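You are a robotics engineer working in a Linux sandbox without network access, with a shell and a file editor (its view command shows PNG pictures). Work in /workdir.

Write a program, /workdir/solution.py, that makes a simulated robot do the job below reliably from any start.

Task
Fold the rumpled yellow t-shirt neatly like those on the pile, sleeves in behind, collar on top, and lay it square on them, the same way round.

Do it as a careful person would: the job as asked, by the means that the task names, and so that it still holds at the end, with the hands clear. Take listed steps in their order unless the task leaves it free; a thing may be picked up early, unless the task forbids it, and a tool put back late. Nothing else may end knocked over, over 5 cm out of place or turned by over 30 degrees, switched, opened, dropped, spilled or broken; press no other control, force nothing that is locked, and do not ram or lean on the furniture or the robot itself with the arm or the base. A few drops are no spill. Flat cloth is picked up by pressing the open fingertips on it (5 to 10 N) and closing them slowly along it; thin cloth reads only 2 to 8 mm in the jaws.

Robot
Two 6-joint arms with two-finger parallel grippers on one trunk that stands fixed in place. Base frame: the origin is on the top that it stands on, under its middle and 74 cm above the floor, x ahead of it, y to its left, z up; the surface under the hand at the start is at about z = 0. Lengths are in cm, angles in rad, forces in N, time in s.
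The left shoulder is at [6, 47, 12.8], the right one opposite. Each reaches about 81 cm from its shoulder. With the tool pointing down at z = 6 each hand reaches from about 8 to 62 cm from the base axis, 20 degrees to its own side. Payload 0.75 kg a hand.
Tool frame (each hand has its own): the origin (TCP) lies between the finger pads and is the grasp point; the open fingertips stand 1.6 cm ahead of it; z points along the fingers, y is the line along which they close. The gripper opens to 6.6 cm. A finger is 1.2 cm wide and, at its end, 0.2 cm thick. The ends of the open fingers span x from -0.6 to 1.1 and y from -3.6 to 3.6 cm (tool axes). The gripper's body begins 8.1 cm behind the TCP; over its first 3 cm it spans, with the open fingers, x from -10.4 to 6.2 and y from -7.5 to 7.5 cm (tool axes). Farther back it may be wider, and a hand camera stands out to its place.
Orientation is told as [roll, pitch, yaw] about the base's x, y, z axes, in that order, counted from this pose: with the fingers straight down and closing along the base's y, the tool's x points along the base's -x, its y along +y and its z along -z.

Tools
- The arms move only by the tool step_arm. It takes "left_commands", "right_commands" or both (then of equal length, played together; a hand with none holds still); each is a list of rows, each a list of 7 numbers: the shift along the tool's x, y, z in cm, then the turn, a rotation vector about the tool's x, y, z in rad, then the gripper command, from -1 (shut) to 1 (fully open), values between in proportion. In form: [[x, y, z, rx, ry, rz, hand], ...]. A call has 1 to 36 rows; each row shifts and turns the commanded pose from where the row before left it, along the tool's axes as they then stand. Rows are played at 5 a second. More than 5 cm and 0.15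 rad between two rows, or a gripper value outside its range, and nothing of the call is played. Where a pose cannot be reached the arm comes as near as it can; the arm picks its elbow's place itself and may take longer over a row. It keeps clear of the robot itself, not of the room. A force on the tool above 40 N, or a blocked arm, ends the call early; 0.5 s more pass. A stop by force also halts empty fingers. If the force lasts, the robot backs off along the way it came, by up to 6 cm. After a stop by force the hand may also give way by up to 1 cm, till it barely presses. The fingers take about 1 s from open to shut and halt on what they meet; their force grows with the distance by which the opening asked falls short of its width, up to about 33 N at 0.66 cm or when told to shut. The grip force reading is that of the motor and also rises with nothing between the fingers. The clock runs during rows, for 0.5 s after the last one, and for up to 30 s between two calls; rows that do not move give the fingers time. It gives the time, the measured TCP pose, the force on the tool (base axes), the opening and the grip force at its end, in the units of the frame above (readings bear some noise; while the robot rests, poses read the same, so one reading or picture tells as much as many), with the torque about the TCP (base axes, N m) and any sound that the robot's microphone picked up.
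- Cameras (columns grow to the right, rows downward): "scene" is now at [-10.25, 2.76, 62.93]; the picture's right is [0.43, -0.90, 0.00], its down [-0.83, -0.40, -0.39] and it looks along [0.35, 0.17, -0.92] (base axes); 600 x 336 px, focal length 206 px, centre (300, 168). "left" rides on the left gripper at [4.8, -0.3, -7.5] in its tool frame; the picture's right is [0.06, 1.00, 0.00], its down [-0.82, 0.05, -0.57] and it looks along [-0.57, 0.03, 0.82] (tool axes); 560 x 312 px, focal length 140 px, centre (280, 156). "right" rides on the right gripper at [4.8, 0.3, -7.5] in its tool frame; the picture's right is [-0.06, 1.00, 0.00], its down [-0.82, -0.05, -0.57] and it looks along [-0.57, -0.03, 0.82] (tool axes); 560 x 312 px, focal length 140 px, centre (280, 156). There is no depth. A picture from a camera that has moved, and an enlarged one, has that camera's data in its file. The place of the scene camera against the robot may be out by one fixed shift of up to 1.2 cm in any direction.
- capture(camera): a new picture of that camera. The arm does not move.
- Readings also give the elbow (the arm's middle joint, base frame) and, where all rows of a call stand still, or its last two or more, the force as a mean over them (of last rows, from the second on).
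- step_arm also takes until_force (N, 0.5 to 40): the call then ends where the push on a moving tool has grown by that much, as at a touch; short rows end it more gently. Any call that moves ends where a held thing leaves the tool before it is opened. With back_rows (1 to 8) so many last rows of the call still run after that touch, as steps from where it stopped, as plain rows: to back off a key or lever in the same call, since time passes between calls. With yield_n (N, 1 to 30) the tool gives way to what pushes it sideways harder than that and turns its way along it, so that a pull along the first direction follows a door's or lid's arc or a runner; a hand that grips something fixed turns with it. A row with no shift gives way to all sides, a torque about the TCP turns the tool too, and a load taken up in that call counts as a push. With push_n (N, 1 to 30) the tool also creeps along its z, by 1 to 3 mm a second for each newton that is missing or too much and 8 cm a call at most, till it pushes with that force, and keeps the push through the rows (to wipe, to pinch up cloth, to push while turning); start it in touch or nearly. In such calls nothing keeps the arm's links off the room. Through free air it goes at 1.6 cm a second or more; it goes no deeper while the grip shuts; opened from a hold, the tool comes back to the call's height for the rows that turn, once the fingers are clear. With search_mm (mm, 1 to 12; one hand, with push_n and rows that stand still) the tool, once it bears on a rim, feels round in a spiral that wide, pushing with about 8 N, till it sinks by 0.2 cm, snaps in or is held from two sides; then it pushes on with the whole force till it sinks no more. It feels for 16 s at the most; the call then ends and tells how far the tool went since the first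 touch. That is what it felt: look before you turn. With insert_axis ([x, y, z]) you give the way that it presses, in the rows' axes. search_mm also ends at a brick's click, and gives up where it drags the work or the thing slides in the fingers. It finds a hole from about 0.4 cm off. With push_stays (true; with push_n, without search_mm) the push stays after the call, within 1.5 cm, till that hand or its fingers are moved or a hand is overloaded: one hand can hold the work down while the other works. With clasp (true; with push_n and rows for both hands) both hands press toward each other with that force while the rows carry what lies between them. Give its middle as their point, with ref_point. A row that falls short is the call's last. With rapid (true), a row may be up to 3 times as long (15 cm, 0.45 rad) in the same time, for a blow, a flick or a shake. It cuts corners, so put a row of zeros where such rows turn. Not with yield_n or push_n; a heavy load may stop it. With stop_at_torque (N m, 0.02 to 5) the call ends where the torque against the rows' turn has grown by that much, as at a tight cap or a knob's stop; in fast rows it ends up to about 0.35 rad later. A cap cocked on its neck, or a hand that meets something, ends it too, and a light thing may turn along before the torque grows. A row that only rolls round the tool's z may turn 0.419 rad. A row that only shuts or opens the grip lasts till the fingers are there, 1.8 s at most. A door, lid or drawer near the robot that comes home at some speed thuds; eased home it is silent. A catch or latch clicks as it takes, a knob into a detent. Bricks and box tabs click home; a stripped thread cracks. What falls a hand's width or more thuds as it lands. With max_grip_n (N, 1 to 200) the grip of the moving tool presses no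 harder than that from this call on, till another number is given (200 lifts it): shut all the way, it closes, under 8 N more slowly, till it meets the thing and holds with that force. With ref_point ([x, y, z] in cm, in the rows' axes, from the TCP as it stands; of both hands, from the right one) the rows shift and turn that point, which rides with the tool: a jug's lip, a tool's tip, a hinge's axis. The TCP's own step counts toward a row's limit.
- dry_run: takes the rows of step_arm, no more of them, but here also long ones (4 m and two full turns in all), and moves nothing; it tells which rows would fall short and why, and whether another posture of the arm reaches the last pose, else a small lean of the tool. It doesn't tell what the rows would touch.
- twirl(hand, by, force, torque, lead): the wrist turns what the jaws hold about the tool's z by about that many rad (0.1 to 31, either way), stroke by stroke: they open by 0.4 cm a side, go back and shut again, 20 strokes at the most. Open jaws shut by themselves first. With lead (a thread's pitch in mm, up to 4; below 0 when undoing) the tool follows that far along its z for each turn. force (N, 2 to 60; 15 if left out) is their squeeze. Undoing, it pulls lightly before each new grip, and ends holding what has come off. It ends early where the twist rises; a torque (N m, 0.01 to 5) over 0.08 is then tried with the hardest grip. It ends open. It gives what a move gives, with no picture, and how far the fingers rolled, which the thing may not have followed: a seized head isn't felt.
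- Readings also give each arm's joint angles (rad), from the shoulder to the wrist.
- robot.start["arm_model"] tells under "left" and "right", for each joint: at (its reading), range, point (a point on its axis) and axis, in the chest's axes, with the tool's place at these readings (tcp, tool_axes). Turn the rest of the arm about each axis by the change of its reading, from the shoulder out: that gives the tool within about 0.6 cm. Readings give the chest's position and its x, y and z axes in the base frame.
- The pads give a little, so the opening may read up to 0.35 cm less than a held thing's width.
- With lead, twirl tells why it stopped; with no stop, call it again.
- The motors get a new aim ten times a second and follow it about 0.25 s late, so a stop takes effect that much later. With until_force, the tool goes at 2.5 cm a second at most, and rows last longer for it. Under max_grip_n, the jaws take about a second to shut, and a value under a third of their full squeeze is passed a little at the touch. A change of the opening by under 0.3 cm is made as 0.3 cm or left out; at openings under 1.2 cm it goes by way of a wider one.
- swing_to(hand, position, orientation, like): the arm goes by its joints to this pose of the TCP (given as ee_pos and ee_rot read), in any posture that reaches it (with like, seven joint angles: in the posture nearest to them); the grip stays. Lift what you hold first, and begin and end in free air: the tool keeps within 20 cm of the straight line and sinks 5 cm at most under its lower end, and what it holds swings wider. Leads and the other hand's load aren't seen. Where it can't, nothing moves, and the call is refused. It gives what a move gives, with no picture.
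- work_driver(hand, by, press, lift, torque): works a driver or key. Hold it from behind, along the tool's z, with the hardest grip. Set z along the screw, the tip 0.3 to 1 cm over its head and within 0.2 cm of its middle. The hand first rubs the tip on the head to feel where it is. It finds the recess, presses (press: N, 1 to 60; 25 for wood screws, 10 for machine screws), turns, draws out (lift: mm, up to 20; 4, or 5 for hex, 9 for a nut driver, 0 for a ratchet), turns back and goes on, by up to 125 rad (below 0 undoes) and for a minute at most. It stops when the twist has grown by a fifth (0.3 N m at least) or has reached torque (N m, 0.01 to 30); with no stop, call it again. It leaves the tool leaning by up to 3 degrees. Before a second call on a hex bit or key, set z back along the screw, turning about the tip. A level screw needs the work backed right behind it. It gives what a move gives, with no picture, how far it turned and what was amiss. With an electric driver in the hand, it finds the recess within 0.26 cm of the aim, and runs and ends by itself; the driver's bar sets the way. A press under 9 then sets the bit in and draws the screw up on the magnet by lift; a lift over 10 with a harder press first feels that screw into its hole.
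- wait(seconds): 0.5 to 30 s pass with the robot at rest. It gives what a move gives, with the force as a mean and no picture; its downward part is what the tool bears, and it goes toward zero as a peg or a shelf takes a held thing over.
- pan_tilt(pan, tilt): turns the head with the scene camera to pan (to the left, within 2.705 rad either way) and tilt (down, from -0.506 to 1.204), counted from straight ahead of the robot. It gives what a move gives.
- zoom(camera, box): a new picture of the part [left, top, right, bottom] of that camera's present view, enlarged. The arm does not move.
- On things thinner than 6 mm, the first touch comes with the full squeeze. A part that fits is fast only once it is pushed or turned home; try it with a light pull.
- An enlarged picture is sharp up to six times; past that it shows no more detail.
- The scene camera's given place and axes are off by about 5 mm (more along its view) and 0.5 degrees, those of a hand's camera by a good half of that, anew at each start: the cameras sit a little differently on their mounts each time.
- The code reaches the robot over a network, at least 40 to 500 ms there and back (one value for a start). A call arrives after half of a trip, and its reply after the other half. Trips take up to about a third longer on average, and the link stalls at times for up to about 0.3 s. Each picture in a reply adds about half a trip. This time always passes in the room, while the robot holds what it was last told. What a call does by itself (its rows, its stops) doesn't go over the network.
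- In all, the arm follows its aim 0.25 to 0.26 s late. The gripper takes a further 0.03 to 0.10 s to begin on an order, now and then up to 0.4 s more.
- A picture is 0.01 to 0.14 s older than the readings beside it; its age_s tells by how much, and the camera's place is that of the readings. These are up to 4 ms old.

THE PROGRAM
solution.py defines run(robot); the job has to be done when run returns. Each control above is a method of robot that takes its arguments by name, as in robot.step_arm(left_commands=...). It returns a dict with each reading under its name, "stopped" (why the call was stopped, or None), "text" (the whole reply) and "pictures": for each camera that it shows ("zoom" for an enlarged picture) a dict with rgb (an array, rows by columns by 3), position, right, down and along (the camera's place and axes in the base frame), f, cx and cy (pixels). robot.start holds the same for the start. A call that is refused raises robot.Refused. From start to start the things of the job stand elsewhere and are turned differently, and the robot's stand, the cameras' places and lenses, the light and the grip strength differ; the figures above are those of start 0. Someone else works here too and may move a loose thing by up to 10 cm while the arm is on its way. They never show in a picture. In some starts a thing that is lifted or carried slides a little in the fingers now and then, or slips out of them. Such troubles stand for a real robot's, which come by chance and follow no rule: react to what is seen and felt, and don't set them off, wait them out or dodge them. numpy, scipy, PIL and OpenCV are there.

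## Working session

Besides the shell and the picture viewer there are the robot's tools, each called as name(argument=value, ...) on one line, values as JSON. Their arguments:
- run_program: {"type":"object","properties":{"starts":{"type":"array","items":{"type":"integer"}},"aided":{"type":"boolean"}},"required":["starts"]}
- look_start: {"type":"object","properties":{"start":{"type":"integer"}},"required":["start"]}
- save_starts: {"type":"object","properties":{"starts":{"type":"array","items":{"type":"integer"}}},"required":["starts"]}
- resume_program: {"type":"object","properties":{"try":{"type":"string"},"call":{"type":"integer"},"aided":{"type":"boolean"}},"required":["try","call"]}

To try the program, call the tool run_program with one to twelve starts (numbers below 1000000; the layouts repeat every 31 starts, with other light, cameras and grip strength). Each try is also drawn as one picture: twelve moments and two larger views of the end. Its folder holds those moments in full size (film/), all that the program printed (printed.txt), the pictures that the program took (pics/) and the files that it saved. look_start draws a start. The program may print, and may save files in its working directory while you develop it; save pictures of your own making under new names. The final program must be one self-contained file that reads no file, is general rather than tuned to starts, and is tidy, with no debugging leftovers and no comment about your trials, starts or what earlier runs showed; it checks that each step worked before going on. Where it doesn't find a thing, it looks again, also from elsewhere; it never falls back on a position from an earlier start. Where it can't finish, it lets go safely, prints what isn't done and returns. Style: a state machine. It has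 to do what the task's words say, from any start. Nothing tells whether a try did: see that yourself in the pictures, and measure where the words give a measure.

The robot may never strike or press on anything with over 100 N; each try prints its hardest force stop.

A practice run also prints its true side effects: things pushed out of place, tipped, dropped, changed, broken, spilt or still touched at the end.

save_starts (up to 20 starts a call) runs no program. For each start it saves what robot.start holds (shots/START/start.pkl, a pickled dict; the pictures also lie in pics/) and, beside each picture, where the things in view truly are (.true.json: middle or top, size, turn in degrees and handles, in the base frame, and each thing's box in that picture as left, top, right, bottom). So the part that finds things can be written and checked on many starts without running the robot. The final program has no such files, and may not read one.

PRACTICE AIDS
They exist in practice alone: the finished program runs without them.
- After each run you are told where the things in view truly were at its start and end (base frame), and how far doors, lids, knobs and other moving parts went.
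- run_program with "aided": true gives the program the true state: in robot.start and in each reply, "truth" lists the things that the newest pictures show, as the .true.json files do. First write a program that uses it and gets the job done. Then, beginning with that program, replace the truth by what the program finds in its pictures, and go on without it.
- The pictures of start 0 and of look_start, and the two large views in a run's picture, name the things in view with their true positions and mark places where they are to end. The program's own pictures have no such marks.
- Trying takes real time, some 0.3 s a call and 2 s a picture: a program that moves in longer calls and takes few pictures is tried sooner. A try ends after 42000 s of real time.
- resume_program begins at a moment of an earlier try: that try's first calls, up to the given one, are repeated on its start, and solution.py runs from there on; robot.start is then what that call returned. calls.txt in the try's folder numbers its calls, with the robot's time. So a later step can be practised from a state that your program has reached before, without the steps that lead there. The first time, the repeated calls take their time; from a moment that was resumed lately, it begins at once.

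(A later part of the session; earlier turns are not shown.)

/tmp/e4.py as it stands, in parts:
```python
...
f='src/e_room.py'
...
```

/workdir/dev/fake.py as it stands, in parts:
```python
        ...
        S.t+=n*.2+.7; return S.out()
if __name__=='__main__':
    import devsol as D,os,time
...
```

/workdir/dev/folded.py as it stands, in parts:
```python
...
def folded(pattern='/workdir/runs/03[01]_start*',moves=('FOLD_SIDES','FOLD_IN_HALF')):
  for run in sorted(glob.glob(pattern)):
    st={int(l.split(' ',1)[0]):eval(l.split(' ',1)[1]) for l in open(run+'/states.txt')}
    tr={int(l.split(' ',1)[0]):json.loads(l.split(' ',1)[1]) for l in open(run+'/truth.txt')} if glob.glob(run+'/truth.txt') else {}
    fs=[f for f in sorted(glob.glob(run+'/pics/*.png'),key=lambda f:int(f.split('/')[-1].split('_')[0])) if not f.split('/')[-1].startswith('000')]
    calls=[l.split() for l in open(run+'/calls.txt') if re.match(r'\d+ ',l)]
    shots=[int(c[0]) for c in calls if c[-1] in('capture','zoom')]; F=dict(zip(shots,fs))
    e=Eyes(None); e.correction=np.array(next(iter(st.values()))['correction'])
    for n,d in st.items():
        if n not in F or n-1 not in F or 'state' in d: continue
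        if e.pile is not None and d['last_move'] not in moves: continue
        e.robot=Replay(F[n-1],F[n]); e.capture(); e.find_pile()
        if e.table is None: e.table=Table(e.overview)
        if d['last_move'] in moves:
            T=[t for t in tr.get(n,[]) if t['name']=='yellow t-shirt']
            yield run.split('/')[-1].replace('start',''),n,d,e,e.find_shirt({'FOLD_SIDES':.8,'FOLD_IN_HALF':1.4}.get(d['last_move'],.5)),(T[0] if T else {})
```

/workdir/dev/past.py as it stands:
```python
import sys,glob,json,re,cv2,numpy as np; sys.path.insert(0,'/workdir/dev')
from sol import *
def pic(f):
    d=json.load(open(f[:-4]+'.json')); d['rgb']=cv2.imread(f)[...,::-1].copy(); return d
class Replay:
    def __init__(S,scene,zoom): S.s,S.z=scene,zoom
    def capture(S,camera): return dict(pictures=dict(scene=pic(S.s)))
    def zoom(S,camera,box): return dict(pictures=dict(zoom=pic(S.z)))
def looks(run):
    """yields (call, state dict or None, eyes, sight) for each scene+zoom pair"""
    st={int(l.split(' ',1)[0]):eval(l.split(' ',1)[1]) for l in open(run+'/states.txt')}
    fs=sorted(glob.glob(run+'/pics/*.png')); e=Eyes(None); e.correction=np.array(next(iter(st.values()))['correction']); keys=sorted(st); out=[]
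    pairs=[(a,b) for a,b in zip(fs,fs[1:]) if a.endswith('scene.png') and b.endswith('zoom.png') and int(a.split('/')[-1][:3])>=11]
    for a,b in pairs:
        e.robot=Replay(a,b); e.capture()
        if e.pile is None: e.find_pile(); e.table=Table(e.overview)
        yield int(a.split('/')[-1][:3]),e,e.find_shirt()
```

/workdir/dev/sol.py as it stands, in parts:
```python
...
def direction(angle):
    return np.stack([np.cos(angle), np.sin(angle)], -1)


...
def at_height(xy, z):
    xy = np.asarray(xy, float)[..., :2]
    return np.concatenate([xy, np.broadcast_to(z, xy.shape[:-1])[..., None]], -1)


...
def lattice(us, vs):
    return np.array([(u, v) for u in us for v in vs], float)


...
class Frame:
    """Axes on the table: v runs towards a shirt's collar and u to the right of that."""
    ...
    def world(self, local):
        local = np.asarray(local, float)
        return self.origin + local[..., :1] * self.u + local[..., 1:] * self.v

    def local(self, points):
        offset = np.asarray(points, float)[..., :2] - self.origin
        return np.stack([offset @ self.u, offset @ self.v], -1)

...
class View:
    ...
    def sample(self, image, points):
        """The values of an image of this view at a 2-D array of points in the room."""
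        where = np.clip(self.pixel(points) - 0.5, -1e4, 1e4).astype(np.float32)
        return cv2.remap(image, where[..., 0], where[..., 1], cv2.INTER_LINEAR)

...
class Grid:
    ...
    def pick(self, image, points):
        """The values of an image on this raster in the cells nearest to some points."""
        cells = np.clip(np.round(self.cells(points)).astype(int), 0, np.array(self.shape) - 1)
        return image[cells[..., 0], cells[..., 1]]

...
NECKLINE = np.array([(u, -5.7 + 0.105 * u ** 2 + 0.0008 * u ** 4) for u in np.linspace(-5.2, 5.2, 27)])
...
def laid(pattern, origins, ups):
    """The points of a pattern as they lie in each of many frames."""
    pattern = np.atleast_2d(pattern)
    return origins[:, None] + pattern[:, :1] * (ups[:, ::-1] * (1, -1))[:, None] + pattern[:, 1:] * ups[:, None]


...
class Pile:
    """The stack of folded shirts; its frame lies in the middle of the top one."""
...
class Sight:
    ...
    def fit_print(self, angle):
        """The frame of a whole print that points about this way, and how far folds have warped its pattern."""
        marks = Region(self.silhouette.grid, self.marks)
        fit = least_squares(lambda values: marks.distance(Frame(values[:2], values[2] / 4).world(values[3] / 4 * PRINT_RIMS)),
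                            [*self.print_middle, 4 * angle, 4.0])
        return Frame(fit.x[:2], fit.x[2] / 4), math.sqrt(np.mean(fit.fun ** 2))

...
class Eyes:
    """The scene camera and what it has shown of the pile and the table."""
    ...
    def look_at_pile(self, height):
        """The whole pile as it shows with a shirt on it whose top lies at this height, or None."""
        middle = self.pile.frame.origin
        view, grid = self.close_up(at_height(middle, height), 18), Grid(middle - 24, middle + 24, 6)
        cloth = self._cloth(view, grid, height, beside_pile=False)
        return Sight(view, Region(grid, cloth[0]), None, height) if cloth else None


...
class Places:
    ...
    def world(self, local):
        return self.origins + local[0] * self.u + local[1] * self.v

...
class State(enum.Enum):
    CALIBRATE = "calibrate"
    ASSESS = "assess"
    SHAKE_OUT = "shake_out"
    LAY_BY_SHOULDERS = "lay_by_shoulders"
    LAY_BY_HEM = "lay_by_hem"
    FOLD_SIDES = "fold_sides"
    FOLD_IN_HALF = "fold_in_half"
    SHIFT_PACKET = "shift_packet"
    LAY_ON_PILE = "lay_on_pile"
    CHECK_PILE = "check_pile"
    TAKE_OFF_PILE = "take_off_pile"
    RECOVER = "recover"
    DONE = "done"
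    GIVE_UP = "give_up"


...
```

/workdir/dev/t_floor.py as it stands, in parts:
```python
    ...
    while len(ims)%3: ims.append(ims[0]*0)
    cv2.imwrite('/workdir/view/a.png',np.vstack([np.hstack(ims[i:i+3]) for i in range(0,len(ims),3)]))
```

```bash
cd /workdir; grep -n "HALF_SIZE =" src/e_room.py; sed -n 1,30p src/e_room.py | grep -n -i "size\|print"; python - <<'E'
import glob,re
for d in sorted(glob.glob('/workdir/runs/03[012]_start*')):
    L=open(d+'/log.txt').read().split('\n'); plan=None; k=0; out=''; ln=''
    for l in L:
        m=re.search(r'\| len (\S+) top (\S+)',l)
        if m: ln='%.1f'%(float(m[1])+float(m[2]))
        if 'droop' in l and "'r'" in l and "'l'" in l: plan=re.sub(r"[' ]",'',l[l.index('droop'):l.rindex('}')]); k=0; out=''
        m=re.search(r'truth hands\(-?0.0 -?0.0 (\S+)\) neck \((\S+) (\S+) (\S+)\)',l)
        if m and plan and k<5:
            out+=' | %s: %s,%s,%.1f'%(m[1],m[2],m[3],float(m[1])-float(m[4])); k+=1
            if k==4: print(d[-12:].replace('start',''),ln,plan,'\n      ',out)
E
sed -n 1,80p src/a_geometry.py | grep -n "WRIST\|HAND\|SHOULDER\|GRIPPER_HULL" ; grep -n "def arm_posture" -A22 src/*.py | cut -d- -f3-; grep -n "def within_reach" -A28 src/*.py | cut -d- -f3-
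```

```text
50:    HALF_SIZE = np.array([9.2, 11.2])
/030_12  droop0.00[]{l:[sw12,60/0/-6,88/0/18,46/0/-6],r:[sw0,60/-0/-0,60/-0/-6,32/-0/-6] 
        | 26.3: -0.2,4.9,16.4 | 32.3: 2.0,5.0,16.4 | 27.4: 2.0,5.3,16.0 | 19.0: 2.2,7.2,12.4
/030_35  droop0.00[]{l:[sw0,60/-0/-6,88/0/12,46/-0/-6],r:[sw0,60/-0/-0,60/-0/-6,32/0/-6] 
        | 26.2: -4.7,4.9,14.9 | 32.8: -1.8,4.4,15.9 | 27.1: -0.6,4.0,15.9 | 19.6: -1.2,8.4,12.9
/030_36  droop0.65[]{l:[sw0,46/-30/-6,46/-30/-6,46/0/-6],r:[sw0,46/-30/-6,46/-30/-0,32/-0/-6] 
        | 23.0: 0.3,5.9,13.7 | 25.2: 0.8,6.2,13.9 | 18.8: -0.6,6.2,14.0 | 11.9: -0.0,13.0,8.9
/030_40  droop0.00[]{l:[sw0,60/0/-6,74/0/0,46/0/-6],r:[sw0,60/-0/-0,60/-0/-6,60/-0/-6] 
        | 25.9: -2.2,5.0,15.4 | 31.8: -1.8,4.2,15.9 | 27.3: -0.1,3.8,16.4 | 20.4: -3.7,8.1,14.0
/030_45  droop0.65[]{l:[sw0,46/-30/-6,74/-30/0,46/0/-6],r:[sw0,46/-30/-0,46/-30/-6,32/0/-6] 
        | 23.7: 2.7,5.1,14.2 | 25.9: 2.0,4.4,14.8 | 18.3: 1.2,6.0,14.4 | 11.4: 2.0,12.8,7.7
/030_46  droop0.00[]{l:[sw0,60/-0/-6,74/0/0,46/-0/-6],r:[sw0,74/0/6,60/-0/-6,32/-15/-12] 
        | 25.7: -3.7,5.9,15.2 | 32.4: -0.9,3.1,16.8 | 27.9: -2.9,3.6,16.2 | 18.6: -1.7,7.3,12.2
/030_50  droop0.00[]{l:[sw0,74/0/0,74/0/-6,32/-15/-12],r:[sw0,46/0/-6,32/0/-0,32/-0/-6] 
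        | 26.1: 1.2,3.6,16.4 | 32.2: 2.1,3.4,16.2 | 27.9: 0.3,3.9,16.4 | 18.6: 0.9,9.2,14.4
/030_55  droop0.65[]{l:[sw0,46/-30/-6,60/-30/0,46/0/-6],r:[sw0,46/-30/-6,46/-30/-6,32/-15/-12] 
        | 23.1: 2.1,5.8,14.3 | 25.5: 2.3,5.5,14.6 | 18.0: 2.4,7.8,13.8 | 12.6: 0.4,14.3,7.5
/030_57  droop0.00[]{l:[sw0,60/0/0,60/-0/-12,32/-15/-12],r:[sw0,60/-0/-12,60/-0/-0,46/-15/-12] 
        | 26.1: -2.6,4.9,16.6 | 32.2: -2.1,4.7,17.2 | 28.3: -3.8,5.2,16.7 | 18.8: -2.4,9.9,14.9
/030_60  droop0.65[]{l:[sw0,46/-30/0,46/-30/-6,32/-15/-6],r:[sw0,32/-30/-6,32/-30/-0,32/0/-0] 
        | 22.9: -4.2,5.2,13.5 | 25.6: -1.2,5.5,14.5 | 17.8: -0.6,6.1,14.4 | 12.1: -0.8,12.9,9.1
/030_74  droop0.00[]{l:[sw12,60/0/-6,88/0/18,46/0/-6],r:[sw0,60/-0/-0,60/-0/-6,32/0/-6] 
        | 26.3: -1.2,4.5,15.6 | 32.4: 1.5,3.5,16.1 | 26.8: 2.1,3.0,15.4 | 19.3: 0.3,6.8,12.6
031_106 23.7 droop0.65[]{l:[sw-12,46/-30/-6,60/-45/-6,74/0/-12],r:[sw-12,46/-30/-6,46/-15/-0,32/-0/-6] 
        | 23.8: -1.3,5.3,14.7 | 25.6: -0.6,4.3,15.4 | 18.7: -0.8,6.3,15.0 | 11.7: -1.1,13.1,9.3
031_109 24.1 droop0.27[]{l:[sw12,46/-15/-6,88/-0/24,60/0/0],r:[sw0,46/-15/-6,46/-15/-6,32/-15/-6] 
        | 23.3: -0.4,4.2,16.7 | 25.5: 0.9,3.8,16.7 | 18.7: 0.8,4.2,12.3 | 12.2: 1.0,8.8,5.8
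031_112 23.1 droop0.65[]{l:[sw0,60/-30/0,60/-30/-6,32/-0/-12],r:[sw0,32/-30/-6,32/-30/-0,32/15/-6] 
        | 23.9: -1.4,4.9,14.6 | 26.3: 0.3,5.1,14.7 | 18.4: -1.0,5.3,15.0 | 11.2: -0.3,12.1,8.1
031_123 22.6 droop0.42[]{l:[sw12,46/-15/-6,74/-15/6,32/-0/-6],r:[sw12,46/-15/-0,46/-15/-12,32/-0/-6] 
        | 23.2: -0.3,7.1,12.1 | 25.4: -0.1,6.7,12.2 | 17.8: 0.4,7.1,12.2 | 11.9: 0.6,13.2,7.6
/031_93 22.7 droop0.65[]{l:[sw0,46/-30/-6,46/-30/0,32/-0/-6],r:[sw12,60/-30/-0,46/-30/-6,32/-0/-6] 
        | 22.7: 0.6,4.9,14.4 | 25.5: 2.4,5.2,13.9 | 18.2: 3.2,5.7,13.6 | 12.1: 2.0,12.3,8.3
/031_95 24.3 droop0.65[]{l:[sw0,46/-30/-6,60/-30/-6,32/0/-6],r:[sw0,46/-30/-6,46/-30/-6,32/-0/-6] 
        | 23.4: -3.3,5.1,16.4 | 26.0: -2.1,4.9,16.8 | 18.6: -1.5,6.9,16.1 | 11.6: 0.1,13.5,8.1
/031_97 23.7 droop0.65[]{l:[sw12,46/-30/-6,74/-15/6,32/-0/-6],r:[sw0,46/-30/-0,46/-30/-6,32/-0/-6] 
        | 23.3: -3.0,5.4,15.3 | 25.5: -2.7,5.2,15.4 | 17.7: -1.7,6.8,15.2 | 12.2: -2.1,12.6,8.8
032_125 23.1 droop0.65[]{l:[sw12/0,41/-15/-0,41/-30/-12,32/-15/-12],r:[sw0/0,32/-30/-6,59/-30/0,41/-0/-6] 
        | 23.1: -2.1,6.8,13.5 | 25.4: -2.1,4.3,15.2 | 18.5: -2.9,5.5,14.7 | 12.1: -2.4,12.4,9.3
032_127 23.6 droop0.65[]{l:[sw12/0,50/-30/-0,32/-45/-12,32/15/-6],r:[sw12/0,32/-30/-6,50/-30/0,41/-0/-6] 
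        | 22.4: 1.5,7.0,13.9 | 25.3: 1.1,6.4,14.4 | 18.4: -0.2,7.1,14.4 | 12.2: 0.6,14.3,8.3
032_137 22.5 droop0.42[]{l:[sw0/0,41/-30/-6,68/-30/-6,68/-15/-12],r:[sw0/0,41/-15/-6,41/-15/-0,32/0/-6] 
        | 23.7: 0.9,5.5,13.8 | 25.6: 2.1,6.0,14.2 | 18.7: 1.6,7.1,13.9 | 11.4: 1.1,12.6,8.3
032_139 24.4 droop0.65[]{l:[sw12/0,41/-30/-6,59/-30/-6,32/-0/-6],r:[sw12/0,41/-30/-6,41/-30/-6,32/-15/-12] 
        | 23.9: -0.0,5.2,16.7 | 25.8: 0.5,4.2,17.2 | 18.8: -0.6,6.4,16.3 | 12.2: -0.6,13.0,9.9
032_140 24.0 droop0.27[]{l:[sw0/15,41/-15/-6,86/15/12,59/-0/-6],r:[sw0/0,41/-15/-6,41/-15/-6,32/-15/-6] 
        | 23.5: -0.6,4.7,16.6 | 25.6: 0.6,3.7,16.6 | 18.5: 0.2,5.3,12.1 | 11.5: 0.6,9.6,5.1
032_154 22.4 droop0.65[]{l:[sw12/15,41/-30/-6,86/-30/0,32/-0/-6],r:[sw12/0,50/-30/-6,41/-30/-6,32/-0/-6] 
        | 23.4: -0.4,5.5,14.8 | 25.7: 0.5,5.1,14.7 | 17.8: 0.7,6.0,14.3 | 12.1: -0.0,13.0,7.9
20:SHOULDER = {side: np.array([6.0, 47.0 * SIGN[side], 12.8]) for side in SIDES}
21:UPPER_ARM, FOREARM, HAND = 30.6, 30.0, 21.6
22:WRIST_REACH, WRIST_BEND, LEAST_DROOP, STOOP = 59.0, 2.08, 0.2, 1.2
26:GRIPPER_HULL = np.array(
src/a_geometry.py:111:def arm_posture(side, point, axes):
    """Shoulder-to-wrist distance, upper arm's stoop, wrist's bend and forearm's direction for poses."""
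    wrist = point - HAND * axes[..., 2] - SHOULDER[side]
    span = np.linalg.norm(wrist, axis=-1)
    inner = np.arccos(np.clip((span ** 2 + FOREARM ** 2 - UPPER_ARM ** 2) / (2 * span * FOREARM), -1, 1))
    slope = np.arctan2(np.hypot(wrist[..., 0], wrist[..., 1]), wrist[..., 2])
    forearm = at_height(unit(wrist[..., :2]) * np.sin(slope + inner)[..., None], np.cos(slope + inner))
    return span, slope - inner, np.arccos(np.clip((forearm * axes[..., 2]).sum(-1), -1, 1)), forearm


def droop_of(forearm, axes):
    """The sine of the angle by which tools point below their forearms; about zero the wrist has to spin round."""
    return (np.cross(unit(np.cross(UP, forearm)), forearm) * axes[..., 2]).sum(-1)


def post_offset(points):
    """The vectors from the axis of the post that carries the head to some points."""
    along = POST_TOP - POST_FOOT
    return points - POST_FOOT - np.clip((points - POST_FOOT) @ along / (along @ along), 0, 1)[..., None] * along


def post_distance(points):
    """The distance of points from the head and its post."""
src/a_geometry.py:137:def within_reach(side, point, axes):
    """The nearest pose in which the arm is not stretched out, its wrist is bent but not overbent and its hand clears the post."""
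    for _ in range(200):
        span, stoop, bend, forearm = arm_posture(side, point, axes)
        slack = min(WRIST_REACH - span, 25 * (STOOP - stoop), 25 * (WRIST_BEND - bend))
        away, hull = unit(point - SHOULDER[side]), GRIPPER_HULL @ axes.T
        gaps = post_distance(point + hull)
        if slack < 0 and axes[:, 2] @ away > 0.9:
            point = point - 0.1 * away
        elif slack < 0:
            axes = turn(0.01 * unit(np.cross(axes[:, 2], away))) @ axes
        elif slack > 0.4 and gaps.min() < POST_GAP:
            axes = turn(0.01 * unit(np.cross(hull[gaps.argmin()], post_offset(point + hull[gaps.argmin()])))) @ axes
        elif slack > 0.4 and droop_of(forearm, axes) < LEAST_DROOP:
            axes = turn(0.01 * unit(np.cross(UP, forearm))) @ axes
        else:
            break
    return point, axes


def excess(values):
    """The squares of what lies above zero."""
    return np.maximum(values, 0) ** 2


def lattice(us, vs):
    return np.array([(u, v) for u in us for v in vs], float)
```

```bash
cd /workdir; cat > dev/ends.py <<'E'
import sys; sys.path.insert(0,'/workdir/dev')
from past import *
def ends(pattern='/workdir/runs/03[0-9]_start*'):
  for run in sorted(glob.glob(pattern)):
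    if not glob.glob(run+'/states.txt'): continue
    st={int(l.split(' ',1)[0]):eval(l.split(' ',1)[1]) for l in open(run+'/states.txt')}
    fs=[f for f in sorted(glob.glob(run+'/pics/*.png'),key=lambda f:int(f.split('/')[-1].split('_')[0])) if not f.split('/')[-1].startswith('000')]
    calls=[l.split() for l in open(run+'/calls.txt') if re.match(r'\d+ ',l)]
    shots=[int(c[0]) for c in calls if c[-1] in('capture','zoom')]; F=dict(zip(shots,fs))
    for n,d in st.items():
        if d.get('state')!='CHECK_PILE' or n not in F: continue
        e=Eyes(None); e.correction=np.array(d['correction']); e.pile=Pile(Frame(d['pile'][:2],d['pile'][2]))
        sc=max(k for k in F if k<n and F[k].endswith('scene.png')); e.robot=Replay(F[sc],F[n]); e.capture()
        yield run.split('/')[-1].replace('start',''),e,e.look_at_pile(8.8); break
if __name__=='__main__':
  tiles=[]
  for name,e,s in ends():
    if s is None or s.print_middle is None: print(name,'no print'); continue
    P=e.pile.frame; mark,warp=s.fit_print(P.angle); grid=s.silhouette.grid
    best=(-1,)
    for da in np.linspace(-.3,.3,7):
        spots=lattice(np.arange(-3,3.1,.25),np.arange(10.5,16.6,.25)); necks=Frame(mark.origin,P.angle).world(spots); ups=np.tile(direction(P.angle+da),(len(necks),1))
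        for sc in lattice((.9,1,1.07),np.linspace(.72,1.12,5)):
            lk=grid.pick(s.seams,laid(NECKLINE*sc,necks,ups)).mean(1)
            k=lk.argmax()
            if lk[k]>best[0]: best=(lk[k],necks[k],P.angle+da,sc)
    print(name,'like %.4f'%best[0],'neck',P.local(best[1]).round(1),'from print',Frame(mark.origin,P.angle).local(best[1]).round(1),'da %.1f'%(best[2]-P.angle),best[3].round(2),'print',P.local(mark.origin).round(1),'warp %.2f'%warp)
    t=(np.arange(300)+.5)/9-16.7; im=s.view.sample(s.view.rgb,at_height(P.world(np.stack(np.meshgrid(t,-t),-1)),8.8))[...,::-1].copy()
    for p in P.local(Frame(best[1],best[2]).world(NECKLINE*best[3]))[::3]: cv2.circle(im,(int((p[0]+16.7)*9),int((16.7-p[1])*9)),1,(255,0,0),-1)
    cv2.putText(im,name+' %.3f'%best[0],(2,14),0,.5,(255,255,255),1); tiles.append(im)
  while len(tiles)%6: tiles.append(tiles[0]*0)
  cv2.imwrite('/workdir/view/a.png',np.vstack([np.hstack(tiles[k:k+6]) for k in range(0,len(tiles),6)]))
E
python dev/ends.py
```

```text
030_12 like 0.0343 neck [1. 8.] from print [ 0.  13.5] da -0.1 [0.9  0.82] print [ 1.  -5.5] warp 0.25
030_35 like 0.0327 neck [0.8 8.9] from print [-0.2 12.8] da 0.1 [0.9  0.72] print [ 1.1 -3.8] warp 0.23
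030_36 like 0.0348 neck [1.  9.3] from print [-0.  13.5] da 0.0 [0.9  0.92] print [ 1.  -4.2] warp 0.19
030_40 like 0.0321 neck [-1.7  9.3] from print [-2.2 12.8] da 0.1 [0.9  0.72] print [ 0.6 -3.4] warp 0.39
030_45 like 0.0331 neck [2.5 9.8] from print [ 2.5 13. ] da 0.1 [0.9  0.72] print [ 0.  -3.2] warp 0.12
030_46 like 0.0385 neck [-1.9  8.8] from print [-2.5 13.8] da 0.3 [0.9  0.92] print [ 0.6 -5. ] warp 0.20
030_50 like 0.0396 neck [1.1 8.6] from print [ 1.5 13. ] da -0.1 [0.9  0.72] print [-0.4 -4.4] warp 0.13
030_55 like 0.0400 neck [ 1.1 10.3] from print [ 0.  13.2] da -0.1 [1.   0.72] print [ 1.1 -3. ] warp 0.14
030_57 like 0.0400 neck [0.1 9.3] from print [ 0.7 12.8] da 0.0 [0.9  0.72] print [-0.6 -3.4] warp 0.26
030_60 like 0.0374 neck [1.7 9.6] from print [ 1. 13.] da 0.0 [0.9  0.72] print [ 0.7 -3.4] warp 0.15
030_74 like 0.0318 neck [-1.2  9.1] from print [-0.5 15.5] da 0.0 [0.9  0.72] print [-0.7 -6.4] warp 0.30
031_106 like 0.0297 neck [ 0.6 11.9] from print [ 0.7 12.5] da 0.2 [0.9  0.72] print [-0.1 -0.6] warp 0.26
031_109 like 0.0218 neck [-4.   7.1] from print [-1.7 12.8] da 0.0 [0.9  1.02] print [-2.2 -5.7] warp 0.21
031_111 no print
031_112 like 0.0379 neck [0.5 9.6] from print [ 1.5 13. ] da 0.1 [0.9  0.72] print [-1.  -3.4] warp 0.15
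031_123 like 0.0314 neck [ 2.7 11.1] from print [ 0.2 13.5] da 0.1 [0.9  1.12] print [ 2.4 -2.4] warp 0.18
031_93 like 0.0324 neck [-0.1 10.6] from print [ 0.  13.2] da 0.0 [1.   0.72] print [-0.1 -2.7] warp 0.15
031_95 like 0.0376 neck [ 1.1 10.6] from print [-0.8 13.8] da -0.2 [1.07 0.82] print [ 1.8 -3.2] warp 0.15
031_97 like 0.0379 neck [-2.  10.6] from print [-1.7 13. ] da 0.2 [1.   0.82] print [-0.2 -2.4] warp 0.15
032_125 like 0.0400 neck [-1.8 12. ] from print [-2.8 14.3] da 0.1 [1.   1.02] print [ 1.  -2.3] warp 0.26
032_127 like 0.0394 neck [3.4 9. ] from print [ 2.2 12.3] da -0.3 [0.9  0.72] print [ 1.2 -3.2] warp 0.28
032_134 no print
032_137 like 0.0313 neck [-1.7 11.6] from print [ 1.  14.5] da -0.2 [0.9  0.82] print [-2.7 -2.9] warp 0.20
032_139 like 0.0363 neck [0.2 9.9] from print [-0.8 12.8] da -0.1 [1.   0.72] print [ 1.  -2.9] warp 0.16
032_140 like 0.0282 neck [-1.1  9.3] from print [-1.  13.5] da 0.0 [1.07 0.72] print [-0.1 -4.2] warp 0.20
032_154 like 0.0400 neck [0.6 9.6] from print [-0.8 13.5] da 0.1 [0.9  0.82] print [ 1.3 -3.9] warp 0.21
```

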